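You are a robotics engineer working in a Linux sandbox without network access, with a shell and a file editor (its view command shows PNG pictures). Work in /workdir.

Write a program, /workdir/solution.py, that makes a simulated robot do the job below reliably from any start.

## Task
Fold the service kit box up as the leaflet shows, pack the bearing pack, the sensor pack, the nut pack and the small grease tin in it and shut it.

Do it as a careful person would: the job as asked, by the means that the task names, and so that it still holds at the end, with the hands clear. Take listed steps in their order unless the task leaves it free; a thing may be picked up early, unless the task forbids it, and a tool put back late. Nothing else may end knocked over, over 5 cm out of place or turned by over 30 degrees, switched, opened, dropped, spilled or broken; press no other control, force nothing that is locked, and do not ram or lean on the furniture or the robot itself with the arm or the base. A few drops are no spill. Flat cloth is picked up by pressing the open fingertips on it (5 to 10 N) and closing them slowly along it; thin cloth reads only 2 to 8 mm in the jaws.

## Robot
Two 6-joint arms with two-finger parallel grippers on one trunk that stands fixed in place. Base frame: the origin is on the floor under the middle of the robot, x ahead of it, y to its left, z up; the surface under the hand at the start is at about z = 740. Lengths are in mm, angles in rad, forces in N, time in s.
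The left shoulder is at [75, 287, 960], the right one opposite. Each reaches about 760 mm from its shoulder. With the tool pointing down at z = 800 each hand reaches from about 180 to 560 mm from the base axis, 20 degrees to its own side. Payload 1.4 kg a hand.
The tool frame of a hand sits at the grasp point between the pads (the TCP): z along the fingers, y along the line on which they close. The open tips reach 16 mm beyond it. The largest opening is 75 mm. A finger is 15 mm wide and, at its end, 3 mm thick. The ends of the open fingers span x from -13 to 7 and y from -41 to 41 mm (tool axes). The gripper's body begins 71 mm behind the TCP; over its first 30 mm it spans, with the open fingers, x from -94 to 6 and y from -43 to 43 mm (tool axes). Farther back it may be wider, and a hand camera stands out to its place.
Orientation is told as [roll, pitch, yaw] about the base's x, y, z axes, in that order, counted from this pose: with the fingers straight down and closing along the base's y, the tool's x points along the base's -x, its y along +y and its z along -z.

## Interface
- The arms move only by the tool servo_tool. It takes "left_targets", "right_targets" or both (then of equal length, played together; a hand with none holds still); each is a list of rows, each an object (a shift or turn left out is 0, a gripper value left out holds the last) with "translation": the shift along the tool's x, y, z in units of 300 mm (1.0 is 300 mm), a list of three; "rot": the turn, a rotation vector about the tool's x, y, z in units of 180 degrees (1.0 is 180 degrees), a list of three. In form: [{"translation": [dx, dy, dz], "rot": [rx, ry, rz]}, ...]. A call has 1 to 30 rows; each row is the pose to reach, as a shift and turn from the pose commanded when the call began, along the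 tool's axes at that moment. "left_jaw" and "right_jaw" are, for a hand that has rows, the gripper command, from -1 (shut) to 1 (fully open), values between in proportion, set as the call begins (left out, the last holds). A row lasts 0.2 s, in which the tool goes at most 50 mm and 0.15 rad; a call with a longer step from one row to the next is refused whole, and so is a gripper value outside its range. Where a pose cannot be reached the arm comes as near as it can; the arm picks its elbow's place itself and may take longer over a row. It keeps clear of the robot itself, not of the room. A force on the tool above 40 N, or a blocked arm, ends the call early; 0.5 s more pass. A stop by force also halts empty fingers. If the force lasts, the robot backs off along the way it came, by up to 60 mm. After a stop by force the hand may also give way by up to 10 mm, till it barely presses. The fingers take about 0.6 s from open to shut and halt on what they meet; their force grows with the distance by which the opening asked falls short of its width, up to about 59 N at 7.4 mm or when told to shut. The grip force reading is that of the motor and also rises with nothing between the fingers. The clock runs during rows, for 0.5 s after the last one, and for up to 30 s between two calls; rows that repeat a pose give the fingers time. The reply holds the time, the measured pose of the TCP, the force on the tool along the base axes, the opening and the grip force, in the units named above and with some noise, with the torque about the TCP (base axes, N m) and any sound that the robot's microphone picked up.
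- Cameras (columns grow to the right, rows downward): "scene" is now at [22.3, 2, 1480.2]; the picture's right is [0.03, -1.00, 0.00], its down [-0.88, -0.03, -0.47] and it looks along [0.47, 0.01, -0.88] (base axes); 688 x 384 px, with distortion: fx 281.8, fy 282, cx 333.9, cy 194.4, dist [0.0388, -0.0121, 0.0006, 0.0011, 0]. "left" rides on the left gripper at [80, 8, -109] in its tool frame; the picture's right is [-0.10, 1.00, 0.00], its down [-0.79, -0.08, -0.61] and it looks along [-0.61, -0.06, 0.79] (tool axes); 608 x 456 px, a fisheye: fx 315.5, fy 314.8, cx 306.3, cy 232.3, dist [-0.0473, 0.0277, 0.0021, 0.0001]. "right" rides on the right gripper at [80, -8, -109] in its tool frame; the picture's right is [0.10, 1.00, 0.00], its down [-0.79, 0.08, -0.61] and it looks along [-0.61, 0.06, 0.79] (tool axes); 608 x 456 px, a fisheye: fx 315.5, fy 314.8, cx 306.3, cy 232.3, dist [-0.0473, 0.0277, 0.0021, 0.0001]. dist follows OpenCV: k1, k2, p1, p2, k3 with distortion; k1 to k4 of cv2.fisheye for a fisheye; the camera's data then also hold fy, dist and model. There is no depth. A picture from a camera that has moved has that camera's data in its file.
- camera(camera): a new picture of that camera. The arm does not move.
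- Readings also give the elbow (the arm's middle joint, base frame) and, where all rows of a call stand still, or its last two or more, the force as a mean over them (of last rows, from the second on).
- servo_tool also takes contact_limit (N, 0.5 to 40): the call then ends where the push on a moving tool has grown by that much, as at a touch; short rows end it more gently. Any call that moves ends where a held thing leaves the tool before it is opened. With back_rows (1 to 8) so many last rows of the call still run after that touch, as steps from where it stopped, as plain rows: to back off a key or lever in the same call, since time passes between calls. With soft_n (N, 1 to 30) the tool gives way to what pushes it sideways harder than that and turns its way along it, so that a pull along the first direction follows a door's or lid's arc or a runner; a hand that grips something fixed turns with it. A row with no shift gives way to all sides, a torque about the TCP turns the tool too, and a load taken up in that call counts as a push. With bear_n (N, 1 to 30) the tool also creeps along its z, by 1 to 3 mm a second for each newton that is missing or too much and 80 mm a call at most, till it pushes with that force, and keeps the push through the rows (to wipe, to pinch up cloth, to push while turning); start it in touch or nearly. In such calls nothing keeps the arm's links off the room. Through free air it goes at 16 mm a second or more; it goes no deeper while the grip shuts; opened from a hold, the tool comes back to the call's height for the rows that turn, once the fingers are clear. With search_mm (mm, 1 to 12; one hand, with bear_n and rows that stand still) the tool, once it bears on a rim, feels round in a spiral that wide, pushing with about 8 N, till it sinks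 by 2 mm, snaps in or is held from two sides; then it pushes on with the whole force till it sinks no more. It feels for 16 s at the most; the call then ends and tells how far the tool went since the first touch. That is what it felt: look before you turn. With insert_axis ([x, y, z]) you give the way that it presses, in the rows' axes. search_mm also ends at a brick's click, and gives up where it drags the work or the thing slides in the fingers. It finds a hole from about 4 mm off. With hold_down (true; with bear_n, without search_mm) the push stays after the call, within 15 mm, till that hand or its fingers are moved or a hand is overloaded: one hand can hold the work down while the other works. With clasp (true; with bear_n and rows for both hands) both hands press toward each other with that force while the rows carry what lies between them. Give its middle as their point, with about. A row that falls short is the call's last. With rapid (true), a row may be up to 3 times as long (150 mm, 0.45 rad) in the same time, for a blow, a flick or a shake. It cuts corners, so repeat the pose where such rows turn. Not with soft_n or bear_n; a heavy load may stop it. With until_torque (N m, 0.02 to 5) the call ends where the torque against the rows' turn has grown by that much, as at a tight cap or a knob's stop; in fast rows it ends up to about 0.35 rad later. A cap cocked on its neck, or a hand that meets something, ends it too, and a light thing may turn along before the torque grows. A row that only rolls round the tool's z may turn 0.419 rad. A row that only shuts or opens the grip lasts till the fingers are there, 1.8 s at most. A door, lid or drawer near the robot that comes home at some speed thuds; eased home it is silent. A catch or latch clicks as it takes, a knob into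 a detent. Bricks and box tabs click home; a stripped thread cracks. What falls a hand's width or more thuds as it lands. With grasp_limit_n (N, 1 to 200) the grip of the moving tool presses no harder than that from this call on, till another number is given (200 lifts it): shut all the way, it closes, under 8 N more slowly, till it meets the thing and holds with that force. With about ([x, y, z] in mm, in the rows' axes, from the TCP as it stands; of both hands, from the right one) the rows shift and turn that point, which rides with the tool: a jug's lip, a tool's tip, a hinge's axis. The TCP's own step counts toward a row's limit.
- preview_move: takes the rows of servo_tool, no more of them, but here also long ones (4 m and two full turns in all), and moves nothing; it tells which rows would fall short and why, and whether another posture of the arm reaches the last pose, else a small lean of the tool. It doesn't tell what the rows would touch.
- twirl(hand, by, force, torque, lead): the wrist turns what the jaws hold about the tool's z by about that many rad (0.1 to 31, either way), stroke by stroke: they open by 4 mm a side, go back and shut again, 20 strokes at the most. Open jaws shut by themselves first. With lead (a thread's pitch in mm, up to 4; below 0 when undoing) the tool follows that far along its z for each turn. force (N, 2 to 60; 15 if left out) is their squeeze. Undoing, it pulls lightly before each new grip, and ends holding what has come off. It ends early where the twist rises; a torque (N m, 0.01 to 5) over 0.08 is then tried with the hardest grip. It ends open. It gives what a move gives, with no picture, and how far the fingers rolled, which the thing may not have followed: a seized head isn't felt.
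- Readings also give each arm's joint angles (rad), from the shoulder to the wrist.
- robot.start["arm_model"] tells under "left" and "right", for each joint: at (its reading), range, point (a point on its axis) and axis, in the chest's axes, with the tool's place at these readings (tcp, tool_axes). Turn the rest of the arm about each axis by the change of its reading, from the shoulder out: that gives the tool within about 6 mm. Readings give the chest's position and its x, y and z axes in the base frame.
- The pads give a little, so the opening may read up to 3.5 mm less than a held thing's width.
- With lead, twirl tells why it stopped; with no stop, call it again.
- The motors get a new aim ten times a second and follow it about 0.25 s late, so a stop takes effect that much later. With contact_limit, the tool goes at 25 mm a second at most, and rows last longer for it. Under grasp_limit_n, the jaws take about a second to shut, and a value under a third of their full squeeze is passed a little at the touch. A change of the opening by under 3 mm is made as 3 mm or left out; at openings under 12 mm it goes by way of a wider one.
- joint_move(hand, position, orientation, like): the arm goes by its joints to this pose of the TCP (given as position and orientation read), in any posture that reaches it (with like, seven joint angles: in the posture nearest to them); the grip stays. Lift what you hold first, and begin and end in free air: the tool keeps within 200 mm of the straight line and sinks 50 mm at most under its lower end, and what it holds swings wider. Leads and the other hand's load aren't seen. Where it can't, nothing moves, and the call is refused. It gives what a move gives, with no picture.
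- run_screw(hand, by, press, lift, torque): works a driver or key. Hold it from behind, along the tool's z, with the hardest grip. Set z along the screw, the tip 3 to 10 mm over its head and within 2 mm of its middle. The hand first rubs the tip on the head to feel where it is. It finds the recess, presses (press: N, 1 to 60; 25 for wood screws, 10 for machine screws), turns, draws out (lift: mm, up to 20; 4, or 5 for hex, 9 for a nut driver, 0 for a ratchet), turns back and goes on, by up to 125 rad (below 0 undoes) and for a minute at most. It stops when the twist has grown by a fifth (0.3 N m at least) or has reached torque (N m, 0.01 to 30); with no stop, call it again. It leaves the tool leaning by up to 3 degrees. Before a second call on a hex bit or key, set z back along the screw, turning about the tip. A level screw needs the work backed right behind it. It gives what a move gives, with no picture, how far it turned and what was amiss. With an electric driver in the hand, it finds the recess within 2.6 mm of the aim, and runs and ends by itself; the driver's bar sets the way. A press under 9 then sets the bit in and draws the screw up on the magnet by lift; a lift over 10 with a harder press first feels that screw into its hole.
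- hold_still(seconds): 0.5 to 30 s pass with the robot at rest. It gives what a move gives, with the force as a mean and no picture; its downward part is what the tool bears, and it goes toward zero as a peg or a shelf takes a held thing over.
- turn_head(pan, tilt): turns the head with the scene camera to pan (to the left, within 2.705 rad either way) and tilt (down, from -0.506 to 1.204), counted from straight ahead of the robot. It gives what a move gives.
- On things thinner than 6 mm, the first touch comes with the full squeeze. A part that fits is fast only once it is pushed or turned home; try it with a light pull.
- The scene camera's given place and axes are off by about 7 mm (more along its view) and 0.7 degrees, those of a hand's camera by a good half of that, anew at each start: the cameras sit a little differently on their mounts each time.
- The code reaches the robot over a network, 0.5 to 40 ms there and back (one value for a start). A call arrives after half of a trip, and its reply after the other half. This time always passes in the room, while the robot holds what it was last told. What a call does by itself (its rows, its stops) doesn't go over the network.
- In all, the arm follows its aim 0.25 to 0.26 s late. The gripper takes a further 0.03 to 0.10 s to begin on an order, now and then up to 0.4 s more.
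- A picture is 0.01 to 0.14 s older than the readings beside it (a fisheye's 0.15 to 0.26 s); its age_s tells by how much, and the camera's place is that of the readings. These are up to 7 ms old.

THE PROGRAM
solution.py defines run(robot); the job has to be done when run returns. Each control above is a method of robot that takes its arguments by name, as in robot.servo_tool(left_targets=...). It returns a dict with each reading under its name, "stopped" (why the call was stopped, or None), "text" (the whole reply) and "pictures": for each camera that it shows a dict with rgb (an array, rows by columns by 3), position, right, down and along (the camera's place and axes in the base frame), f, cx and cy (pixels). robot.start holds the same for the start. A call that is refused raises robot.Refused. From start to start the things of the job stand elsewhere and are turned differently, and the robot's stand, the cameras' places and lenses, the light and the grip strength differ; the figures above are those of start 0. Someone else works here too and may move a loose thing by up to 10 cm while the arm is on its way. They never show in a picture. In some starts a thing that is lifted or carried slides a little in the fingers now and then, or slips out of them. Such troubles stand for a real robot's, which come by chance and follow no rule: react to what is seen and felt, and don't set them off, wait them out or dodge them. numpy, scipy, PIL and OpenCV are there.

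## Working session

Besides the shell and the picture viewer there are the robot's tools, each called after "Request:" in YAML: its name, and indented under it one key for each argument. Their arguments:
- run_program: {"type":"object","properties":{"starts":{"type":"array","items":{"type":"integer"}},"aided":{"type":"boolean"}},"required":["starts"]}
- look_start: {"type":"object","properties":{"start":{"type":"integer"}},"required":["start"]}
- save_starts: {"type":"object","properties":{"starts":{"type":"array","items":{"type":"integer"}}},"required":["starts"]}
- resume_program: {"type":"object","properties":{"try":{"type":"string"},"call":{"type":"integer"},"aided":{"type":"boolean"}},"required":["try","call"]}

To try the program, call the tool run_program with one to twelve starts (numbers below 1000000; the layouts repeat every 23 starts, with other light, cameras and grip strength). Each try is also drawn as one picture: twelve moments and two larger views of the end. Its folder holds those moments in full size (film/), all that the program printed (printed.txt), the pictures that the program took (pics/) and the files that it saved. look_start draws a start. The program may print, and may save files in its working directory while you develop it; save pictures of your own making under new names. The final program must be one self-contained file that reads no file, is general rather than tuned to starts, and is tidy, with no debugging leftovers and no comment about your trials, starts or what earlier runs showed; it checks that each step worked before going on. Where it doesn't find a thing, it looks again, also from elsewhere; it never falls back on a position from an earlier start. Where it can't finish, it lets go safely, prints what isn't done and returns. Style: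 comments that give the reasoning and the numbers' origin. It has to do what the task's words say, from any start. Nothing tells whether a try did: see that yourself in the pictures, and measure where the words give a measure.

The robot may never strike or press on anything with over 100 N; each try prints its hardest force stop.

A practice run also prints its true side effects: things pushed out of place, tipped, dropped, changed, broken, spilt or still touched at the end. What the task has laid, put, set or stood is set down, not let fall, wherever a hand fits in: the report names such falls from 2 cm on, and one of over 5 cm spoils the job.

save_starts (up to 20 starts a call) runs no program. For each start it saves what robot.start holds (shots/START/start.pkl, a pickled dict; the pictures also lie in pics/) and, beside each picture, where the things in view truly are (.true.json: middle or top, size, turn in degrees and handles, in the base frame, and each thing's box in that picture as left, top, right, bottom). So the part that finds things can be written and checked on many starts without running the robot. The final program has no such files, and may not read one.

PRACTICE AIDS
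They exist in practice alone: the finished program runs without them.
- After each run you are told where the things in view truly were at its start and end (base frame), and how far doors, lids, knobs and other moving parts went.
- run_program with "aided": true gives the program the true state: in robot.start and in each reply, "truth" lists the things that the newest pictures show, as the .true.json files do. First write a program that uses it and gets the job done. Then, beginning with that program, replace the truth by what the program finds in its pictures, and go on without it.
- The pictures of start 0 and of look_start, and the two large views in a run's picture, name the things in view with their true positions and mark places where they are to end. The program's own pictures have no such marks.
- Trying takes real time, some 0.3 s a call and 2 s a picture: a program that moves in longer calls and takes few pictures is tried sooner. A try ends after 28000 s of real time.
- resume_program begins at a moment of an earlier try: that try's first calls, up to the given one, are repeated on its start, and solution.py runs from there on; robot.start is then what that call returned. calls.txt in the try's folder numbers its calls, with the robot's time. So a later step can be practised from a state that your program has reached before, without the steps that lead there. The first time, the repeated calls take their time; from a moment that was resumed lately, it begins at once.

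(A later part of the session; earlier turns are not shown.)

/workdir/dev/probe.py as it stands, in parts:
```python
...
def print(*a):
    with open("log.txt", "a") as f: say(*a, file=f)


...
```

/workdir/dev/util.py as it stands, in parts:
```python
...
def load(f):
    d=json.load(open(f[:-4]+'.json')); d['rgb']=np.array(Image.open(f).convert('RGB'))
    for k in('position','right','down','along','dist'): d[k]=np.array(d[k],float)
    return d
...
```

View /workdir/runs/120_start125/film.png

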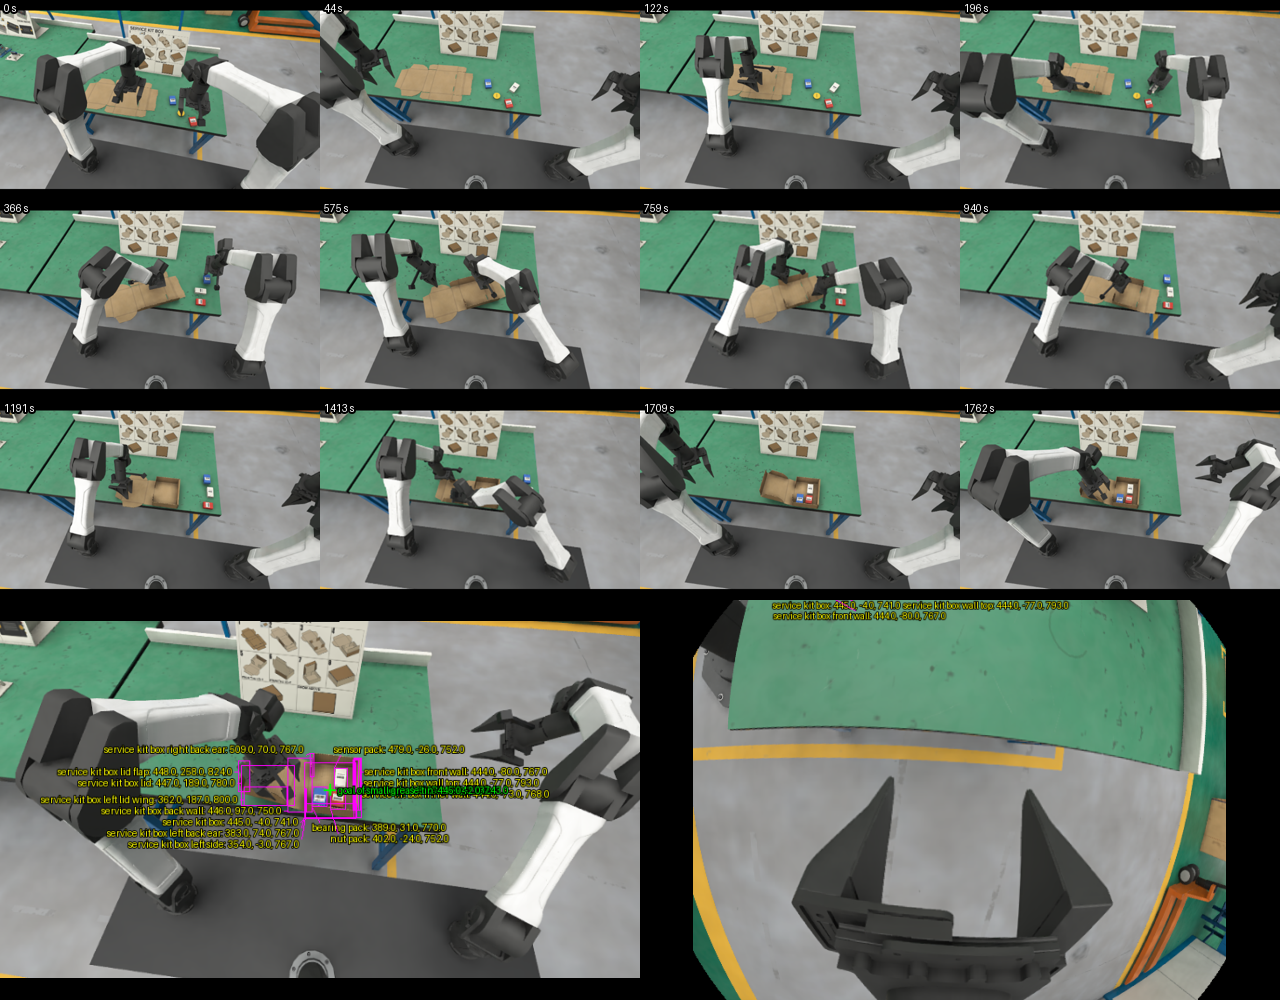

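```bash
cd /workdir; cat src/e3_things.py; grep -n "def find_items" -A50 src/e4_eyes.py
```

```text
# ---------------------------------------------------------------- the other things

# Width and length, measured in pictures; then the colour channel that stands out, how far the hue may be off, and
# the least brightness and score of a find. Labels, the leaflet and the floor make white the hardest to be sure of.
ITEMS = {"bearing pack": (40, 66, 2, 0.3, 110, 0.62), "sensor pack": (36, 70, 2, 0.17, 170, 0.78),
         "nut pack": (40, 56, 0, 0.4, 110, 0.62), "small grease tin": (43, 43, 0, 0.45, 110, 0.62)}
ITEM_HEIGHT = 18.0
LEAFLET_HEIGHT = 290.0

# A map of all that the arms can reach, in cells of 4 mm.
CELL, MAP_CORNER = 4.0, np.array([100.0, -700.0])
MAP = np.stack(np.mgrid[:225, :400], -1) * CELL + MAP_CORNER


def from_above(picture, image, height=0.0):
    return sample(image, picture.project(np.dstack([MAP, np.full(MAP.shape[:2], TABLE + height)])))


def on_map(image, points):
    cells = ((np.asarray(points)[..., :2] - MAP_CORNER) / CELL).clip(0, np.array(MAP.shape[:2]) - 1.01)
    return sample(image, cells[..., ::-1])


def footprint(box):
    cells = np.zeros(MAP.shape[:2], np.uint8)
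    for name in PANELS:
        cv2.fillConvexPoly(cells, np.round((box.corners(name)[:, :2] - MAP_CORNER)[:, ::-1] / CELL).astype(np.int32), 1)
    return cells


def distance_to(cells):
    return cv2.distanceTransform(1 - cells.astype(np.uint8), cv2.DIST_L2, 5).clip(0, 250) * CELL


def patches(cells):
    """The connected parts of a mask, the largest first."""
    count, labels = cv2.connectedComponents(cells.astype(np.uint8))
    return [labels == i for i in np.argsort(-np.bincount(labels.ravel())) if i][:20]


class Item:
    def __init__(self, name):
        self.name, self.pose, self.packed = name, None, False
        self.width, self.length, self.channel, self.tolerance, self.light, self.score = ITEMS[name]
        self.round = self.width == self.length

    def rim(self, grown):
        """Points round the top's outline, grown by so many mm."""
        half = np.array([self.width, self.length]) / 2
        if self.round:
            xy = np.array([(cos(a), sin(a)) for a in range(0, 360, 15)]) * (half + grown)
        else:
            xy = np.array([p for s in (1, -1) for t in np.linspace(-0.8, 0.8, 6)
                           for p in ((s * (half[0] + grown), t * half[1]), (t * half[0], s * (half[1] + grown)))])
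        return np.column_stack([xy, np.full(len(xy), ITEM_HEIGHT)])

    def turned_like(self, other):
        """Its pose, of all that look alike the one that is turned most like another."""
        turns = range(0, 360, 2 if self.round else 180)
        return min((self.pose @ frame(R=rz(np.radians(angle))) for angle in turns), key=lambda pose: separation(pose, other)[1])

    def gaps(self, balls):
        p = apply(inverse(self.pose), balls[:, :3])
        beside = (np.linalg.norm(p[:, :2], axis=1) - self.width / 2 if self.round else
                  np.linalg.norm(np.maximum(abs(p[:, :2]) - (self.width / 2, self.length / 2), 0), axis=1))
        return np.hypot(np.maximum(beside, 0), np.maximum(p[:, 2] - ITEM_HEIGHT, 0)) - balls[:, 3]

    def find(self, picture, allowed, height):
        """Where this item may lie by a picture, in the allowed cells of the map and at this height: scores and poses."""
        own = (picture.has_hue(self.name, self.tolerance) & (picture.light > self.light - 10 * height)).astype(np.float32)
        above = from_above(picture, own, height + ITEM_HEIGHT)
        blobs = (cv2.GaussianBlur(above, (0, 0), 3) - cv2.GaussianBlur(above, (0, 0), 9)) * allowed
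        inside = self.rim(-6)
        # The label covers the middle of a pack.
        inside = inside if self.round else inside[abs(inside[:, 1]) > 16]
        channel = picture.rgb[..., self.channel].copy()
        around = np.maximum(own, 0.5 - 0.5 * picture.seen)          # behind a gripper its colour might go on

        def mean_at(image, points, rows):
            placed = np.einsum("rij,nj->rni", [rz(yaw) for yaw in rows[:, 2]], points) + (rows * (1, 1, 0) + (0, 0, TABLE + height))[:, None]
            return sample(image, picture.project(placed)).mean(1)

        def cover(rows):
            return mean_at(own, inside, rows) - mean_at(around, self.rim(6), rows) / 2 - mean_at(around, self.rim(20), rows)

        def contrast(rows):
            return cover(rows) + (mean_at(channel, self.rim(-2), rows) - mean_at(channel, self.rim(2), rows)) / 50

        found = []
        for _ in range(4):
            peak = MAP[np.unravel_index(blobs.argmax(), blobs.shape)]
            if blobs.max() > 0.1:
                found.append(best_of(cover, (*peak, 0), (24, 24, 1.44), (9, 9, 12), 2))
            blobs[np.linalg.norm(MAP - peak, axis=2) < 40] = 0
        return [(score, raised(on_table(*best_of(contrast, place, (8, 8, 0.3), (9, 9, 9))[0]), height))
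                for place, score in found if score > self.score and mean_at(picture.seen, self.rim(0), place[None])[0] > 0.7]
113:    def find_items(self, picture, items, within=np.inf):
114-        """Note where the picture shows these items, within so many mm of where they were; gives those seen."""
115-        seen, base = [], inverse(self.box.base)
116-        inside = (abs(MAP @ base[:2, :2].T + base[:2, 3]) < (85, 68)).all(2) & (self.box.angles["front"] > 80)
117-        for item in items:
118-            way = np.zeros(MAP.shape[:2]) if item.pose is None else np.linalg.norm(MAP - item.pose[:2, 3], axis=2)
119-            allowed = (self.from_edge > 0) & (self.to_leaflet > 0) & (way < within)
120-            found = item.find(picture, allowed & ~inside, 0) + item.find(picture, allowed & inside, CARD)
121-            if found:
122-                # Bits of the leaflet or of the floor can look like the white pack: the nearer to its last place, the likelier.
123-                item.pose = max(found, key=lambda entry: entry[0] - on_map(way, entry[1][None, :2, 3])[0] / 300)[1]
124-                item.packed = on_map(inside, item.pose[None, :2, 3])[0] > 0.5
125-                seen.append(item)
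126-        return seen
127-
128-    def expect(self, angles, base=None):
129-        """The box has been touched: it may have shifted, and these creases are now at about (angle, spread).
130-
131-        With a spread over 5 the angle is in doubt and has to be searched for; 0 tells that a crease is locked for good.
132-        """
133-        self.pictures, self.untouched = [], self.box.angles
134-        self.belief.loosen(ANGLES, [2 * (self.box.angles[name] > 6 and name not in self.fixed) for name in CREASES])          # what lies flat stays flat
135-        if base is not None:
136-            self.belief.assume(PLACE, (*base[:2, 3], 200 * np.arctan2(base[1, 0], base[0, 0])), 7)
137-        self.belief.loosen(PLACE, (3, 3, 5))
138-        for name, (angle, spread) in angles.items():
139-            self.belief.assume([ANGLES.start + CREASES.index(name)], angle, np.clip(spread, 1, 4))
140-            self.doubts.pop(name, None)
141-            self.fixed.discard(name)
142-            if spread > 5:
143-                self.doubts[name] = angle, spread
144-            elif not spread:
145-                self.fixed.add(name)
146-        self.box = self.belief.box()
147-
148-    def agrees(self, picture, belief, more_doubts=(), least=15):
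149-        """Adopt the belief, fitted to the picture, if the outline is mostly there; None if under `least` points are in view.
150-
151-        A panel whose outline is missing while the rest fits has its crease put in doubt.
152-        """
153-        doubts = {**self.doubts, **dict(more_doubts)}
154-        for _ in range(2):
155-            fitted = belief.copy()
156-            panels, found = fitted.align(picture, doubts)
157-            self.last = panels, found  # DEV
158-            missing = [name for i, name in enumerate(CREASES, 1)
159-                       if name not in self.fixed and np.sum(panels == i) >= 8 and found[panels == i].mean() < 0.3]
160-            if not missing or found.mean() < 0.45:
161-                break
162-            doubts.update({name: (self.box.angles[name], 15) for name in missing})
163-        if len(found) >= least and found.mean() > 0.65:
```

```bash
cd /workdir; cat > dev/_t3.py <<'EOF'
import pickle,sys
f=open(f'/workdir/runs/{sys.argv[1]}/log.pkl','rb');n=0;last={}
while True:
    try: cam,data,reply,T,F,b=pickle.load(f)
    except EOFError: break
    n+=1
    for name in sys.argv[2:]:
        if name in F:
            c=[round(x) for x in T[name]['centre']]
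            if c!=last.get(name): print(n,cam,round(reply['time_s']),name,c,[round(x) for x in T['service kit box']['centre']])
            last[name]=c; last[name+'n']=n
print(last)
EOF
python3 dev/_t3.py 120_start125 "small grease tin" "bearing pack"; sed -n 83,112p runs/120_start125/log.txt | cut -c1-200; sed -n 150,185p runs/120_start125/log.txt | cut -c1-200; ls runs/120_start125/film
```

```text
1 scene 8 small grease tin [435, -71, 749] [504, 282, 741]
1 scene 8 bearing pack [522, -9, 749] [504, 282, 741]
22 right 270 small grease tin [575, -178, 749] [516, 278, 742]
24 right 299 small grease tin [584, -260, 749] [516, 278, 742]
24 right 299 bearing pack [579, -256, 767] [516, 278, 742]
112 right 1565 small grease tin [390, 29, 824] [445, -4, 741]
112 right 1565 bearing pack [385, 30, 842] [445, -4, 741]
113 right 1575 small grease tin [391, 29, 752] [445, -4, 741]
113 right 1575 bearing pack [390, 29, 770] [445, -4, 741]
119 right 1633 bearing pack [389, 31, 770] [445, -4, 741]
{'small grease tin': [391, 29, 752], 'small grease tinn': 150, 'bearing pack': [389, 31, 770], 'bearing packn': 152}
-- carry call 399 781s real 999s box [444.   73.3  25.9]
== carry sensor pack: right z [ 0.  0. -1.] [ 497.8 -220.9] -> [ 500. -280.  740.] call 399
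grasp 799s call 406  | r [ -81.  -289.3    2.6] want [ -81.  -288.9    3.6] F [ 0.5 -0.   0.3] w 35.2 11.6
-- carry call 416 811s real 1025s box [443.8  73.1  25.8]
== carry nut pack: right z [ 0.  0. -1.] [ 416.9 -219.8] -> [ 400. -260.  740.] call 416
grasp 824s call 423  | r [-149.3 -251.6    2.7] want [-151.7 -250.6    3.6] F [0.3 0.1 0.8] w 39.4 10.4
== drag of the box: left 45 ['side-', 0, -1, 0, 1] None call 433
-- advance call 446 864s real 1070s box [448.4 -20.4  -9.8]
== twist of the front ear+: right 24 [150, 1, -12, 89] (-50, 102) call 446
held 912s call 464 s+=89 fe+=150 | r [ 66.6 -29.7  26.2] want [ 67.1 -30.2  23.4] F [ 0.4 -1.2 -0.2] w 2.3 33.7
  #68 l 921s 103/103 d[-0.1 -0.3 -0.2] e[3 -3 0] fe+=86?(86)
  #69 r 921s 75/82 d[ 1.5  0.5 -0.1] e[3 -3 0] fe+=88(86)
-- advance call 471 921s real 1135s box [447.9 -18.7  -9.9]
== sweep of the front: right 36 [-59, [0.1, 0.2, -1.0]] (0, 35) call 471
  #72 l 982s 63/63 d[-1.1 -1.1  0.2] e[4 -1 0] f=55?(49) i=12?(17)
  #73 r 982s 101/105 d[1.6 0.3 0.6] e[4 -1 0] f=51(49) i=14(17)
-- advance call 503 982s real 1201s box [449.2 -17.5  -9.9]
== roll of the inner wall: right 9 [58, -1] (0, 102) call 503
roll 1007s call 517 f=91 t=27 i=84 fe+=93 | r [-55.6 -45.6  46.3] want [-58.  -41.4  54.7] F [1.  1.3 8.3] w 48.6 2.6
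roll 1010s call 519 f=89 t=31 i=106 | r [-54.6 -48.7  33.4] want [-58.  -44.6  43.4] F [ 0.4  2.1 13.1] w 33.7 4.1
roll 1016s call 522 f=90 t=42 i=123 s-=87 | r [-56.9 -55.7  12.6] want [-58.  -50.7  33.6] F [0.1 3.  2. ] w 21.0 2.3
roll 1019s call 524 f=90 t=57 i=120 s-=88 | r [-57.  -62.5   6.3] want [-58.  -58.7  25.9] F [ 0.3 -0.1  2.1] w 10.7 3.8
roll 1020s call 525 f=90 t=59 i=120 s-=88 | r [-57.4 -67.5   6.6] want [-58.  -69.2  21.9] F [-1.7 -2.6  3.6] w 9.0 41.4
heard click, click
-- advance call 534 1040s real 1263s box [450.8 -16.5  -9.4]
== seat of the inner wall: right 45 [0, 0, 270] None call 534
seat 37 1062s call 549 t=89 i=91 | r [ -5.  -72.8  44.5] want [  0.  -71.   55.5] F [-0.  -1.  34.9] w 0.0 38.0
-- advance call 555 1069s real 1287s box [451.9 -18.1  -9.7]
== pinch of the flap: left 43 [0, 1, 0, 38] None call 555
held 1110s call 573 fl=41 | l [ -2.  265.   -2.9] want [  0.  265.4   1.6] F [ 0.5  0.6 26.9] w 39.3 14.0
held 1539s call 799 fl=120 | l [-30.5 252.2  70.2] want [-30.  248.9  75.8] F [-0.9  2.7  0.8] w 2.1 54.1
  #109 r 1548s 90/96 d[ 0.3 -0.  -0.5] e[3 -2 1] b=20?(19) fl=53?(70)
  #110 l 1548s 94/96 d[ 1.  0. -0.] e[3 -2 1] b=19 fl=67(70)
-- carry call 806 1548s real 1917s box [447.6  -6.2  -0.4]
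== carry bearing pack: right z [ 0.  -0.5 -0.9] [ 599.6 -260.4] -> [409.8  28.1 743. ] call 806
  #111 r 1552s 0/9 LOST d[0. 0. 0.] e[3 -2 1]
grasp 1559s call 811  | r [ 157.6 -253.2    4.9] want [ 157.3 -251.7    5. ] F [ 0.2 -0.4  2.8] w 40.3 12.7
  #112 r 1565s 166/178 d[-1.1 -0.3  0.3] e[3 -2 1] be+=92?(87)
  #113 r 1575s 169/170 d[-1.   1.2  0. ] e[3 -3 1] be+=87(87) be-=91(82)
-- carry call 821 1575s real 1952s box [448.5  -7.   -0.4]
== carry sensor pack: right z [ 0.  -0.3 -1. ] [ 495.8 -278.9] -> [484.3 -29.3 743. ] call 821
  #114 r 1579s 37/67 LOST d[0. 0. 0.] e[3 -3 1] be-=91(82)
grasp 1588s call 828 be-=82 | r [  47.2 -272.1    4.1] want [  47.3 -271.8    3.6] F [-0.8 -0.5  4.1] w 35.1 11.5
-- carry call 839 1603s real 1987s box [449.3  -7.1  -0.5]
== carry nut pack: right z [ 0.  0. -1.] [ 398. -262.] -> [406.1 -28.7 743. ] call 839
  #117 r 1609s 0/18 LOST d[0. 0. 0.] e[4 -3 1] be-=91(82)
grasp 1618s call 846 be-=82 | r [ -44.7 -255.9    2.6] want [ -47.8 -258.     3.6] F [-1.  -0.4 -0.4] w 39.4 12.0
  #118 r 1623s 112/113 d[ 2.8 -1.6  0.8] e[3 -3 0] be-=91(82)
  #119 r 1633s 113/113 d[-0.3  0.5 -0.4] e[4 -3 0] be-=91(82)
-- carry call 857 1633s real 2019s box [448.7  -7.   -0.6]
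== carry small grease tin: right z [-0.2  0.4 -0.9] [ 580.  -181.3] -> [492.1  26.5 743. ] call 857
  #120 r 1637s 27/44 LOST d[0. 0. 0.] e[4 -3 0] be-=91(82)
  #123 r 1650s 113/114 d[-0.3 -0.2  0.3] e[3 -2 1] be-=91(82)
  #124 r 1652s 87/87 d[-0.1  0.7  0.1] e[3 -2 1] be-=91(82)
  #125 r 1655s 47/47 d[-0.1  0.7  0.2] e[3 -2 1] be-=91(82)
  #128 l 1665s 116/118 d[ 0.9  0.2 -0.6] e[3 -2 1] be-=91(82)
-- carry call 876 1665s real 2054s box [447.8  -6.1  -0.3]
-- carry call 876 1665s real 2054s box [447.8  -6.1  -0.3]
-- rake call 876 1665s real 2054s box [447.8  -6.1  -0.3]
  #130 r 1677s 18/31 LOST d[0. 0. 0.] e[3 -2 1]
  #131 r 1681s 130/133 d[-0.9 -1.5 -0.2] e[3 -2 1] be-=91(82)
  #132 r 1685s 74/81 d[0.2 0.4 0. ] e[3 -2 1] be-=91(82)
  #133 r 1690s 31/33 d[-0.5  0.8  0. ] e[3 -2 1] be-=91(82)
  #134 r 1693s 19/19 d[-0.  -0.  -0.1] e[3 -2 1] be-=91(82)
  #135 r 1696s 13/19 d[ 0.4  0.4 -0. ] e[3 -2 1] be-=91(82)
  #136 l 1700s 119/121 d[ 0.5  0.1 -0.1] e[3 -2 1] be-=91(82)
00_0s.png
01_44s.png
02_122s.png
03_196s.png
04_366s.png
05_575s.png
06_759s.png
07_940s.png
08_1191s.png
09_1413s.png
10_1709s.png
11_1762s.png
```

```bash
cd /workdir; sed -n 158,172p runs/120_start125/calls.txt | cut -c1-260; ls runs/120_start125 | grep -v state_; grep -n "def finds_box" -A22 src/d_space.py; grep -n "def withdraw" -A25 src/d_space.py; grep -n "class Step" -A25 src/d_space.py
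```

```text
158 281.8 s servo_tool
159 285.8 s servo_tool
160 290.1 s servo_tool
161 291.0 s servo_tool
162 291.9 s servo_tool
163 292.8 s servo_tool
164 293.7 s servo_tool
165 294.8 s servo_tool
166 296.0 s servo_tool
167 297.3 s servo_tool
168 299.0 s servo_tool
169 299.0 s camera
170 306.1 s servo_tool
171 306.8 s servo_tool
172 306.8 s camera
calls.txt
film
film.png
glances.txt
log.pkl
log.txt
pics
printed.txt
solution.py
start.pkl
164:    def finds_box(self, hand, base):
165-        """Look with a hand's camera; True if the box is still about there."""
166-        self.eyes.glance(hand)
167-        if self.eyes.lost:
168-            # Seen from close by, one panel that is off its angle can spoil the whole fit.
169-            self.eyes.glance("scene")
170-        shift, angle = separation(base, self.eyes.box.base)
171-        return not self.eyes.lost and shift < 15 and angle < 0.1
172-
173-    def confirm(self, hand, base):
174-        if not self.finds_box(hand, base):
175-            raise Trouble("the box is not where it was")
176-
177-    def withdraw(self, hand, way=55):
178-        """Stop pressing, let go, and draw the fingers out along their length, or else upward."""
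179-        key = self.arms.aim(hand).pushing((0, 0, 0))
180-        holds = self.arms.jaw[hand] < self.arms.opening(hand) - 1.5
181-        self.arms.move(jaws={hand: min(self.arms.opening(hand) + 16, 75)} if holds else None, rest=4 if holds else 0, **{hand: key})
182-        for shift in (-way * key.pose[:3, 2], way * UP, way * unit(shoulder(hand) + 300 * UP - key.pose[:3, 3])):
183-            if self.arms.joints_for(hand, key.shifted(shift).pose)[1] > 0.02:
184-                return self.arms.move(**{hand: key.shifted(shift)})
185-
186-    def perform(self, hand, steps):
177:    def withdraw(self, hand, way=55):
178-        """Stop pressing, let go, and draw the fingers out along their length, or else upward."""
179-        key = self.arms.aim(hand).pushing((0, 0, 0))
180-        holds = self.arms.jaw[hand] < self.arms.opening(hand) - 1.5
181-        self.arms.move(jaws={hand: min(self.arms.opening(hand) + 16, 75)} if holds else None, rest=4 if holds else 0, **{hand: key})
182-        for shift in (-way * key.pose[:3, 2], way * UP, way * unit(shoulder(hand) + 300 * UP - key.pose[:3, 3])):
183-            if self.arms.joints_for(hand, key.shifted(shift).pose)[1] > 0.02:
184-                return self.arms.move(**{hand: key.shifted(shift)})
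185-
186-    def perform(self, hand, steps):
187-        """Do steps, as many as may be in one move; True if none was stopped."""
188-        keys, extra, excess = [], np.zeros(2), 0.0
189-        for step, following in zip(steps, steps[1:] + [None]):
190-            if step.steer is not None:
191-                extra = self.steer(hand, step, extra)
192-                continue
193-            keys.append(step.key.pushing(step.key.force + UP * np.clip(-step.key.force[2], 0, excess)))
194-            jaw = 0 if step.grip else step.opening
195-            grip = step.grip or 200              # 200 N lifts the limit
196-            changes = abs(jaw - self.arms.jaw[hand]) > 1 or grip != self.grip[hand]
197-            if VERBOSE: following = None  # DEV
198-            if not changes and following and step.runs_into(following):
199-                continue
200-            self.grip[hand] = grip
201-            if not self.arms.move(step.speed, step.spin, {hand: jaw} if changes else None, grip if changes else None,
202-                                  (7 if step.grip else 3) if changes else 1, **{hand: keys}):
5:class Step:
6-    """A key of a hand, with its opening, the box as it then is, and the panels that its fingers may touch.
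7-
8-    The hand gets there at `speed` (mm/s) and `spin` (degrees/s), and stays for `hold` seconds. With `grip` (N) the
9-    fingers shut on the way; `opening` then is the width that they are expected to stop at. Along the two directions
10-    of `steer`, ahead and aside, the key's force is only a guess, to be corrected by where the hand gets to, and at
11-    once if it lags by more than `slack` (mm).
12-    An `exact` step is corrected till the hand is there; at one that `weighs`, the force is read, and what it has in
13-    excess is taken off the next steps' pressing.
14-    """
15-
16-    def __init__(self, key, opening, box, touching=(), speed=60, spin=35, grip=None, hold=0, steer=None, slack=np.inf, exact=False, weighs=False):
17-        self.key, self.opening, self.box, self.touching = key, opening, box, list(touching)
18-        self.speed, self.spin, self.grip, self.hold = speed, spin, grip, hold
19-        self.steer, self.slack, self.exact, self.weighs = steer, slack, exact, weighs
20-
21-    def runs_into(self, other):
22-        """Whether the next step may follow in the same move."""
23-        return (not (self.hold or self.exact or self.weighs) and other.steer is None and (self.grip or other.opening == self.opening)
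24-                and (other.speed, other.spin, other.grip) == (self.speed, self.spin, self.grip))
25-
26-
27-def drawn_out(step, way, box=None):
28-    """The step that has the fingers drawn back along their length."""
29-    return Step(step.key.shifted(-way * step.key.pose[:3, 2]), step.opening, box or step.box)
30-
```

```bash
cd /workdir; cat > dev/_t4.py <<'EOF'
# finds the moves that the other worker made: a thing's true place jumps with no carry of it
import pickle,sys,glob,re,numpy as np
for run in sorted(glob.glob('/workdir/runs/1[012][0278]_start*')):
    try: f=open(run+'/log.pkl','rb')
    except: continue
    log=open(run+'/log.txt').read()
    ev=[]  # (time, text)
    t=0
    for l in log.split('\n'):
        m=re.match(r'-- \w+ call \d+ (\d+)s',l)
        if m: t=int(m.group(1))
        if l.startswith('=='): ev.append((t,l[3:40]))
    last={};out=[]
    while True:
        try: cam,data,reply,T,F,b=pickle.load(f)
        except EOFError: break
        for name in ("bearing pack","sensor pack","nut pack","small grease tin","service kit box"):
            if name in F:
                c=np.array(T[name]['centre']);now=reply['time_s']
                if name in last and np.linalg.norm(c-last[name][0])>22:
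                    t0=last[name][1]
                    act=[e for i,e in enumerate(ev) if e[0]<now-1 and (i+1==len(ev) or ev[i+1][0]>t0+1)]
                    if not any(name in e[1] or (name.startswith('serv') and re.match('drag|slide',e[1])) for e in act):
                        out.append(f"{name[:7]} {t0:.0f}-{now:.0f}s {(c-last[name][0]).round().tolist()} {[e[1][:22] for e in act][-2:]}")
                last[name]=c,now
    if out: print(run[14:],*out,sep='\n   ')
EOF
python3 dev/_t4.py
```

```text
100_start46
   nut pac 228-250s [-57.0, -189.0, 0.0] ['drag of the box: left ']
   small g 553-576s [-49.0, -46.0, 0.0] ['drag of the box: left ']
   nut pac 1415-1432s [-26.0, -76.0, 0.0] ['drag of the box: right']
100_start47
   sensor  230-253s [-8.0, -56.0, 0.0] ['drag of the box: left ']
100_start48
   small g 214-236s [22.0, -94.0, 0.0] ['drag of the box: left ']
100_start49
   small g 229-242s [12.0, 26.0, 0.0] ['drag of the box: left ']
   bearing 1473-1488s [-6.0, 88.0, 0.0] ['drag of the box: left ']
   nut pac 1473-1488s [-5.0, 74.0, 0.0] ['drag of the box: left ']
100_start51
   nut pac 192-213s [-34.0, -96.0, 0.0] ['drag of the box: left ']
   sensor  697-707s [-6.0, -75.0, 0.0] ['sweep of the front: ri']
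100_start52
   nut pac 145-167s [13.0, -89.0, 0.0] ['drag of the box: left ']
100_start53
   bearing 566-588s [-65.0, -177.0, 0.0] ['drag of the box: left ']
100_start54
   small g 248-273s [130.0, -312.0, 0.0] ['drag of the box: left ']
   bearing 696-720s [11.0, -68.0, 0.0] ['drag of the box: left ']
   nut pac 850-875s [343.0, -26.0, 0.0] ['drag of the box: right']
   bearing 1780-1796s [-14.0, 40.0, 0.0] ['carry nut pack: right ']
100_start55
   service 1476-1487s [-10.0, 83.0, 0.0] ['carry nut pack: right ']
100_start56
   bearing 361-384s [69.0, -168.0, 0.0] ['drag of the box: left ']
   nut pac 799-821s [-17.0, -63.0, 0.0] ['drag of the box: left ']
   bearing 1819-1836s [-4.0, -27.0, 0.0] ['drag of the box: left ']
   nut pac 1819-1836s [5.0, -28.0, 0.0] ['drag of the box: left ']
   small g 1819-1836s [-6.0, -39.0, 0.0] ['drag of the box: left ']
100_start57
   sensor  221-244s [-37.0, -161.0, 0.0] ['drag of the box: left ']
   bearing 1694-1713s [-3.0, 84.0, 0.0] ['drag of the box: left ']
   sensor  1694-1713s [2.0, 77.0, 0.0] ['drag of the box: left ']
   nut pac 1694-1713s [2.0, 84.0, 0.0] ['drag of the box: left ']
   small g 1694-1713s [-2.0, 77.0, 0.0] ['drag of the box: left ']
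   bearing 1723-1741s [2.0, -84.0, 0.0] ['drag of the box: left ']
   sensor  1723-1741s [-3.0, -77.0, 0.0] ['drag of the box: left ']
   nut pac 1723-1741s [-3.0, -84.0, 0.0] ['drag of the box: left ']
   small g 1723-1741s [1.0, -77.0, 0.0] ['drag of the box: left ']
100_start59
   small g 226-249s [-4.0, -102.0, 0.0] ['drag of the box: left ']
   small g 669-693s [-5.0, -151.0, 0.0] ['drag of the box: left ']
   bearing 1590-1609s [-4.0, -149.0, 0.0] ['drag of the box: left ']
   nut pac 1590-1609s [17.0, -147.0, 0.0] ['drag of the box: left ']
   small g 1590-1609s [0.0, -177.0, 0.0] ['drag of the box: left ']
108_start69
   bearing 215-236s [-13.0, -70.0, 0.0] ['drag of the box: left ']
   nut pac 710-731s [-26.0, -132.0, 0.0] ['drag of the box: left ']
   bearing 859-879s [22.0, -44.0, 0.0] ['drag of the box: left ']
108_start70
   sensor  272-293s [-7.0, -56.0, 0.0] ['drag of the box: left ']
108_start71
   small g 210-230s [7.0, -94.0, 0.0] ['drag of the box: left ']
108_start72
   small g 236-260s [-274.0, -243.0, 0.0] ['drag of the box: left ']
   bearing 1471-1488s [-4.0, -28.0, 0.0] ['drag of the box: left ']
   nut pac 1471-1488s [5.0, -29.0, 0.0] ['drag of the box: left ']
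   small g 1471-1488s [-5.0, -42.0, 0.0] ['drag of the box: left ']
108_start74
   nut pac 225-246s [-43.0, -94.0, 0.0] ['drag of the box: left ']
108_start75
   nut pac 141-162s [12.0, -87.0, 0.0] ['drag of the box: left ']
108_start77
   small g 275-298s [130.0, -302.0, 0.0] ['drag of the box: left ']
   bearing 736-757s [15.0, -62.0, 0.0] ['drag of the box: left ']
108_start79
   bearing 337-358s [73.0, -172.0, 0.0] ['drag of the box: left ']
   nut pac 779-800s [-18.0, -61.0, 0.0] ['drag of the box: left ']
   bearing 1635-1653s [-9.0, -49.0, 0.0] ['drag of the box: left ']
   nut pac 1635-1653s [10.0, -51.0, 0.0] ['drag of the box: left ']
   small g 1635-1653s [-10.0, -76.0, 0.0] ['drag of the box: left ']
108_start80
   sensor  213-234s [-38.0, -163.0, 0.0] ['drag of the box: left ']
108_start81
   nut pac 538-560s [-145.0, -91.0, 0.0] ['drag of the box: left ']
108_start82
   small g 293-315s [-11.0, -189.0, 0.0] ['drag of the box: left ']
   sensor  778-800s [42.0, -61.0, 0.0] ['drag of the box: left ']
   bearing 1666-1684s [-3.0, -86.0, 0.0] ['drag of the box: left ']
   nut pac 1666-1684s [15.0, -88.0, 0.0] ['drag of the box: left ']
   small g 1666-1684s [-2.0, -110.0, 0.0] ['drag of the box: left ']
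112_start73
   small g 639-661s [34.0, -195.0, 0.0] ['drag of the box: left ']
112_start83
   sensor  204-226s [-23.0, -78.0, 0.0] ['drag of the box: left ']
112_start84
   sensor  232-253s [-12.0, -98.0, 0.0] ['drag of the box: left ']
112_start85
   bearing 307-330s [83.0, -152.0, 0.0] ['drag of the box: left ']
112_start86
   nut pac 521-544s [208.0, -235.0, 0.0] ['drag of the box: left ']
112_start87
   sensor  495-519s [99.0, -240.0, 0.0] ['drag of the box: left ']
   bearing 547-556s [45.0, -57.0, 0.0] ['pinch of the top: righ']
112_start88
   sensor  584-609s [172.0, -330.0, 0.0] ['drag of the box: left ']
112_start89
   service 97-140s [27.0, 4.0, 0.0] ['sweep of the side-: le']
   nut pac 227-250s [113.0, -298.0, 0.0] ['drag of the box: left ']
112_start90
   sensor  211-233s [13.0, -152.0, 0.0] ['drag of the box: left ']
112_start91
   bearing 161-184s [64.0, -81.0, 0.0] ['drag of the box: left ']
112_start92
   bearing 176-199s [-10.0, -55.0, 0.0] ['drag of the box: left ']
   nut pac 606-626s [-23.0, -98.0, 0.0] ['drag of the box: left ']
112_start99
   bearing 540-562s [-48.0, -181.0, 0.0] ['drag of the box: left ']
117_start112
   nut pac 412-436s [114.0, -313.0, 0.0] ['drag of the box: left ']
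117_start113
   sensor  205-228s [5.0, -143.0, 0.0] ['drag of the box: left ']
117_start114
   bearing 181-204s [46.0, -57.0, 0.0] ['drag of the box: left ']
117_start115
   bearing 208-230s [-15.0, -65.0, 0.0] ['drag of the box: left ']
   nut pac 717-736s [-25.0, -108.0, 0.0] ['drag of the box: left ']
117_start116
   sensor  269-289s [-7.0, -58.0, 0.0] ['drag of the box: left ']
117_start117
   small g 213-237s [9.0, -110.0, 0.0] ['drag of the box: left ']
117_start118
   small g 237-249s [11.0, 24.0, 0.0] ['drag of the box: left ']
117_start119
   small g 557-576s [38.0, -205.0, 0.0] ['drag of the box: left ']
117_start120
   nut pac 191-212s [-30.0, -90.0, 0.0] ['drag of the box: left ']
117_start121
   nut pac 142-163s [10.0, -88.0, 0.0] ['drag of the box: left ']
117_start122
   bearing 571-594s [3.0, -173.0, 0.0] ['drag of the box: left ']
117_start123
   small g 283-307s [114.0, -312.0, 0.0] ['drag of the box: left ']
   bearing 704-726s [16.0, -65.0, 0.0] ['drag of the box: left ']
118_start116
   bearing 1474-1492s [20.0, -85.0, 0.0] ['drag of the box: left ']
   sensor  1474-1492s [-7.0, -81.0, 0.0] ['drag of the box: left ']
120_start124
   sensor  556-576s [27.0, -28.0, 0.0] ['drag of the box: left ']
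   sensor  1436-1454s [-31.0, -19.0, 0.0] ['drag of the box: right']
120_start125
   bearing 276-299s [57.0, -247.0, 18.0] ['drag of the box: left ']
   small g 276-299s [9.0, -82.0, 0.0] ['drag of the box: left ']
   nut pac 815-836s [-17.0, -42.0, 0.0] ['drag of the box: left ']
   small g 1552-1565s [-194.0, 289.0, 75.0] ['carry bearing pack: ri']
   small g 1565-1575s [1.0, 0.0, -72.0] ['carry bearing pack: ri']
120_start126
   sensor  222-243s [-36.0, -167.0, 0.0] ['drag of the box: left ']
120_start127
   nut pac 574-598s [15.0, -92.0, 0.0] ['drag of the box: left ']
120_start128
   small g 261-282s [17.0, -128.0, 0.0] ['drag of the box: left ']
   sensor  710-732s [-67.0, -122.0, 0.0] ['drag of the box: left ']
   bearing 1552-1570s [13.0, -111.0, 0.0] ['drag of the box: left ']
   sensor  1552-1570s [-9.0, -113.0, 0.0] ['drag of the box: left ']
120_start129
   sensor  181-202s [-2.0, -76.0, 0.0] ['drag of the box: left ']
120_start130
   sensor  233-254s [-11.0, -180.0, 0.0] ['drag of the box: left ']
120_start131
   bearing 763-785s [78.0, -150.0, 0.0] ['drag of the box: left ']
120_start132
   nut pac 542-565s [211.0, -232.0, 0.0] ['drag of the box: left ']
120_start133
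   sensor  576-600s [93.0, -243.0, 0.0] ['drag of the box: left ']
120_start134
   sensor  602-627s [177.0, -328.0, 0.0] ['drag of the box: left ']
120_start135
   nut pac 528-552s [117.0, -314.0, 0.0] ['drag of the box: left ']
```

```bash
cd /workdir; grep -n "def glance" -A48 src/e4_eyes.py; sed -n 99,148p src/c_arms.py
```

```text
169:    def glance(self, camera):
170-        """Take a picture as the camera stands, and learn from it."""
171-        picture = self.picture(camera)
172-        self.belief.loosen(PLACE, 0.5)
173-        before = self.belief.copy()
174-        verdict = self.agrees(picture, before)
175-        if verdict is False:
176-            moved = before.copy()
177-            moved.assume(PLACE, moved.mean[PLACE] + locate(self.box, [picture], (112, 112, 120), (17, 17, 9))[0], (5, 5, 8))
178-            # The head sees enough of the box to find it even when all its loose panels have swung elsewhere.
179-            loose = {name: (angle, 20) for name, angle in self.box.angles.items() if angle > 6 and name not in self.fixed}
180-            for belief, doubts in [(moved, {})] + [(before, loose), (moved, loose)] * (camera == "scene" and self.lost):
181-                # A short piece of outline fits in many places.
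182-                if self.agrees(picture, belief, doubts, 50):
183-                    verdict, before, self.pictures = True, belief, []
184-                    break
185-        self.lost = self.lost if verdict is None else not verdict
186-        if verdict is not False:
187-            self.pictures = self.pictures[-6:] + [picture]
188-        if verdict is not False and self.doubts:
189-            clear = {name: self.read_angle(name, before) for name in CREASES if name in self.doubts}
190-            # A wrong angle further out could stand in for a crease's own: its doubt lasts as long as theirs.
191-            self.doubts = {name: doubt for name, doubt in self.doubts.items() if not all(clear.get(other, True) for other in with_children(name))}
192-            if verdict:
193-                self.agrees(picture, before)
194-        return picture
195-
196-    def read_angle(self, name, also):
197-        """Try all angles of a crease on the last pictures; True if two or more of them leave only one."""
198-        guess, spread = self.doubts[name]
199-        angles = np.arange(max(guess - 4 * spread, -40 if "ear" in name else -4), min(guess + 4 * spread, 115), 3.0)          # no crease keeps more
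200-        first, lack = CHAINS.get(name, (name, 0))
201-        tries = np.array([(angle, share * (self.box.angles[name] - angle)) for share in {0, lack} for angle in angles])
202-        tries = tries[self.box.angles[first] + tries[:, 1] > -4 - 40 * (first == name)]
203-
204-        def folds(angle, change):
205-            return {first: self.box.angles[first] + change, name: angle}
206-
207-        # Creases further out that are in doubt too are tried as last read, as expected, and as they were before the work.
208-        outer = [other for other in with_children(name)[1:] if other in self.doubts]
209-        variants = set(zip(*((self.box.angles[other], self.doubts[other][0], self.untouched[other]) for other in outer))) or [()]
210-        shapes = [self.box.but({**dict(zip(outer, variant)), **folds(*row)}) for variant in variants for row in tries]
211-        tries = np.tile(tries, (len(variants), 1))
212-        cost = np.log1p((((tries - (guess, 0)) / (spread, 10)) ** 2).sum(1))
213-        for picture in self.pictures:
214-            picture.pose = self.belief.camera(picture, self.belief.mean)
215-            cost += misfit(self.box, first, shapes, picture) / 0.4
216-        odds = np.exp(cost.min() - cost)
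217-        near = abs(tries - tries[cost.argmin()]).max(1) < 7
    def settle(self, hand, tries=3):
        """Aim past the key by what the hand lags behind it, so that it gets there against friction and light loads."""
        for _ in range(tries):
            lag, force = np.linalg.norm(self.lag(hand)), self.reply[hand + "_contact_force"]
            # A fingertip that stands on the table has got as near as it can.
            if lag < (8 if force[2] > 8 else 1):
                break
            # More would wind the arm up like a spring, to strike whatever lies behind when the hand slips off.
            if np.linalg.norm(force) > 16:
                raise Trouble(f"the {hand} hand is held up")
            # What the play can take of it is undone when the joint turns back; the rest stays.
            offset = self.play[hand] + 0.8 * (self.goal[hand] - self.joints(hand))
            self.play[hand] = np.clip(offset, -PLAY, PLAY)
            self.trim[hand] = np.clip(self.trim[hand] + offset - self.play[hand], -10 * PLAY - 0.03, 10 * PLAY + 0.03)
            self.move(**{hand: self.key[hand]})

    def move_joints(self, hand, path, jaws=None):
        """Go through free air along a line of joint angles."""
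        rows = []
        for a, b in zip([self.goal[hand]] + path[:-1], path):
            count = int(max(abs(b - a).max() / 0.1, separation(forward(hand, a), forward(hand, b))[0] / 32)) + 1
            rows += [(a + (b - a) * s, np.zeros(6)) for s in np.linspace(0, 1, count + 1)[1:]]
        self.key[hand], self.trim[hand] = Key(true_pose(hand, path[-1], self.errors(hand))), np.zeros(6)
        return self.play_rows({hand: rows}, jaws, None, 2)

    def play_rows(self, rows, jaws, grip, rest):
        """Send rows of (joint angles, give); True if they ran to their end."""
        aims = {hand: [self.command[hand]] for hand in rows}
        for hand, steps in rows.items():
            for q, give in steps + steps[-1:] * rest:
                self.play[hand] = np.clip(self.play[hand] + 3 * (q - self.goal[hand]), -PLAY, PLAY)
                self.goal[hand] = q
                aims[hand].append(forward(hand, np.clip(q + self.play[hand] + give, AIM_LOW, AIM_HIGH)))
        extras = {} if grip is None else {"grasp_limit_n": grip}
        for hand, opening in (jaws or {}).items():
            extras[hand + "_jaw"], self.jaw[hand] = min(opening / 37.5 - 1, 1.0), opening
        aims = short_rows(aims)
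        while any(aims.values()):
            for hand, poses in aims.items():
                steps = [inverse(self.command[hand]) @ T for T in poses[:30]]
                extras[hand + "_targets"] = [{"translation": (T[:3, 3] / 300).tolist(), "rot": (rotvec(T[:3, :3]) / np.pi).tolist()}
                                             for T in steps]
            try:
                self.take(self.robot.servo_tool(**extras))
            except self.robot.Refused as refusal:
                for hand in aims:
                    self.restart(hand, self.command[hand])
                raise Trouble(f"a move was refused: {refusal}") from None
            for hand, poses in aims.items():
                self.command[hand] = poses[:30][-1]
```

```bash
cd /workdir/dev; cat why.py | head -60; cat v6.py | head -40; grep -n "def picture" -A22 ../src/e4_eyes.py; grep -n "find_items" ../src/*.py | cut -c1-150
```

```text
from off import *
def why(j,hand,steps,other=None):
    s=j.space;worst=(99,);wc=(99,)
    for i,st in enumerate(steps):
        q,aim,room=s.postures(hand,st.key)
        r=[np.minimum(q-Q_LOW,Q_HIGH-q),np.minimum(aim-Q_LOW,Q_HIGH-aim)+.04,.5-abs(aim-q)]
        k=np.unravel_index(np.argmin(r),(3,6))
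        if 100*room-4<worst[0]: worst=(100*room-4,i,'qag'[k[0]]+str(k[1]+1))
        if room<0: continue
        c=s.clearance(hand,q,st.key.pose,st.opening,st.box,st.touching,other);ca=self_clearance(arm_balls(hand,aim,st.opening),other);cs=self_clearance(arm_balls(hand,q,st.opening),other)
        og=j.eyes.other_gaps(arm_balls(hand,q,st.opening,st.key.pose))
        if min(c,ca)<wc[0]: wc=(min(c,ca),i,'aim' if ca<c else 'self' if cs==c else 'other '+part(og.argmin()) if og.min()-8<=c+0.1 else 'box')
    return f'reach {worst[0]:.0f}@{worst[1:]} clear {wc[0]:.0f}@{wc[1:]}'
def show(j,w,box=None,hands=HANDS,n=8):
    box=box or j.eyes.box
    for hand in hands:
        for c,a in sorted(w.options(j.eyes,box),key=lambda o:o[0])[:n]:
            print(hand[0],f'{c:.0f}',[round(float(x)) if np.isscalar(x) and not isinstance(x,str) else x if isinstance(x,str) else x[:,2].round(1).tolist() for x in a],why(j,hand,w.plan(box,*a)))
if __name__=='__main__':
    j=load(sys.argv[1],int(sys.argv[2]))
    print(j.eyes.belief.mean[PLACE]*(1,1,.2865),{n:(None if i.pose is None else i.pose[:2,3].round()) for n,i in j.eyes.items.items()})
    show(j,eval(sys.argv[3]),None,sys.argv[4].split(','),int(sys.argv[5]))
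"""v6.py run n1,n2..: replay glances (numbers as printed) and draw them."""
from rep import *
def draw(p,box,col,im):
    for n in PANELS:
        c=box.corners(n);pts=np.vstack([np.linspace(a,b,8) for a,b in zip(c,np.roll(c,-1,0))])
        cv2.polylines(im,[np.clip(p.project(pts)*16,-3e4,3e4).astype(np.int32)],True,col,1,cv2.LINE_AA,4)
if __name__=='__main__':
  ims=[]
  for spec in sys.argv[1:]:
    run,ns=spec.split(':');r=R(run);e=Eyes(r)
    for n in map(int,ns.split(',')):
        L=at(e,r,n-1);e.pictures=[];d=dict(e.doubts);p=e.glance(L[0]);im=p.data['rgb'].copy()
        im[p.seen==0]//=2;draw(p,e.box,(255,255,0),im)
        print(n,L[0],d,{k:round(e.box.angles[k]) for k in d},e.doubts,e.last[1].sum(),len(e.last[1]))
        if d and hasattr(e,'curve') and not e.lost: print(dict(zip(e.curve[0][::3].round().astype(int).tolist(),(e.curve[1]-e.curve[1].min())[::3].round().astype(int).tolist())))
        cv2.putText(im,f'{run} #{n}',(5,20),0,.6,(255,255,255),2);ims.append(im)
  montage(ims,2,'../pics/m.png')
58:    def picture(self, camera):
59-        picture = Picture(camera, self.robot.camera(camera=camera)["pictures"][camera], self.table_colours[camera])
60-        slots = ERRORS[camera]
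61-        if camera in HANDS:
62-            # What the arm's model misses changes with the posture: the tool's nudge may wander as the arm moves.
63-            picture.joints = self.arms.joints(camera)
64-            self.belief.loosen(slice(slots.stop - 6, slots.stop), 0.3 + min(np.linalg.norm(picture.joints - self.joints[camera]), 1) * 0.7)
65-            self.joints[camera] = picture.joints
66-        else:
67-            self.belief.loosen(slots, 0.1)
68-        picture.pose = self.belief.camera(picture, self.belief.mean)
69-        for hand in HANDS:
70-            picture.hide(arm_balls(hand, self.arms.joints(hand), self.arms.opening(hand), self.arms.pose(hand)))
71-        return picture
72-
73-    def survey(self):
74-        """Find the flat blank, the table and the leaflet from above; False if the blank is not seen."""
75-        picture = self.picture("scene")
76-        blank = patches(from_above(picture, picture.card, CARD) > 0.5)
77-        if not blank:
78-            return False
79-        middle = MAP[blank[0]].mean(0)
80-        tries, fits = [], []
../src/e4_eyes.py:110:        self.find_items(picture, self.items.values())
../src/e4_eyes.py:113:    def find_items(self, picture, items, within=np.inf):
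../src/g_job.py:61:        if eyes.find_items(eyes.glance("scene"), [item]):
../src/g_job.py:67:            if self.space.view(hand, np.array(spot), (0.3, 0, -1)) and eyes.find_items(eyes.glance(hand), [item]):
../src/g_job.py:272:        if not self.eyes.find_items(self.eyes.glance(hand), [item], 150):
```

```bash
cd /workdir/dev; cat rep.py off.py; sed -n 95,112p ../src/e4_eyes.py
```

```text
"""Replays logged pictures."""
from util import *
import time,sys,re
def source(names=None):
    import os
    return open('/workdir/dev/all.py').read()
VERBOSE=[]
exec(source())
def entries(run):
    out=[]
    with open(f'/workdir/runs/{run}/log.pkl','rb') as f:
        while True:
            try: e=list(pickle.load(f))
            except EOFError: return out
            e[1]['rgb']=cv2.imdecode(e[1]['rgb'],1);out.append(e)
class R:
    def __init__(s,run): s.start=pickle.load(open(f'/workdir/runs/{run}/start.pkl','rb'));s.log=entries(run);s.i=0
    def camera(s,camera):
        e=s.log[s.i];assert e[0]==camera;return {'pictures':{camera:e[1]}}
def at(e,r,i,state=True):
    """Put the eyes in the state before picture i."""
    r.i=i;L=r.log[i];e.arms.reply=L[2]
    if state:
        e.belief.mean,e.belief.cover,e.belief.mount,e.doubts,e.joints=pickle.loads(L[5])[:5];e.box=e.belief.box()
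    return L
"""Offline job from a snapshot."""
import pickle,time,sys
exec(open('/workdir/dev/all.py').read()+open('/workdir/dev/probe.py').read())
class Rb: n=0;t0=0
def load(run,call): return restore(Rb(),pickle.load(open(f'/workdir/runs/{run}/state_{call}.pkl','rb')))
def part(i):
    n=2*len(FINGER);H=len(hand_balls('left',0))
    return 'finger' if i<n else 'body' if i<n+24 else 'motor' if i<n+28 else 'stalk' if i<H-1 else 'camera' if i<H else 'wrist' if i<H+5 else 'forearm' if i<H+15 else 'upper'
def nearest(A,B):
    d=np.linalg.norm(A[:,None,:3]-B[:,:3],axis=2)-A[:,3,None]-B[:,3];i,j=np.unravel_index(d.argmin(),d.shape);return f'{d.min():.0f} {part(i)}/{part(j)}'
print = say
        self.box = self.belief.box()
        return self.map_table(picture)

    def map_table(self, picture):
        green = from_above(picture, picture.has_hue("table", 0.25) & (picture.light > 70)) > 0.5
        top = np.zeros(MAP.shape[:2], np.uint8)
        parts = [part for part in patches(green) if part.sum() > 500]
        if not parts:
            return False
        cv2.fillConvexPoly(top, cv2.convexHull(np.argwhere(np.any(parts, 0))[:, ::-1].astype(np.int32)), 1)
        self.from_edge = distance_to(1 - top) - distance_to(top)
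        # Whatever else is large on the table is taken to stand upright on all the table that it hides.
        other = (top > 0) & ~green & (distance_to(footprint(self.box)) > 12) & (from_above(picture, picture.seen) > 0.5)
        other = cv2.morphologyEx(other.astype(np.uint8), cv2.MORPH_OPEN, cv2.getStructuringElement(cv2.MORPH_ELLIPSE, (21, 21)))
        self.to_leaflet = distance_to(other) - 10
        self.find_items(picture, self.items.values())
        return True
```

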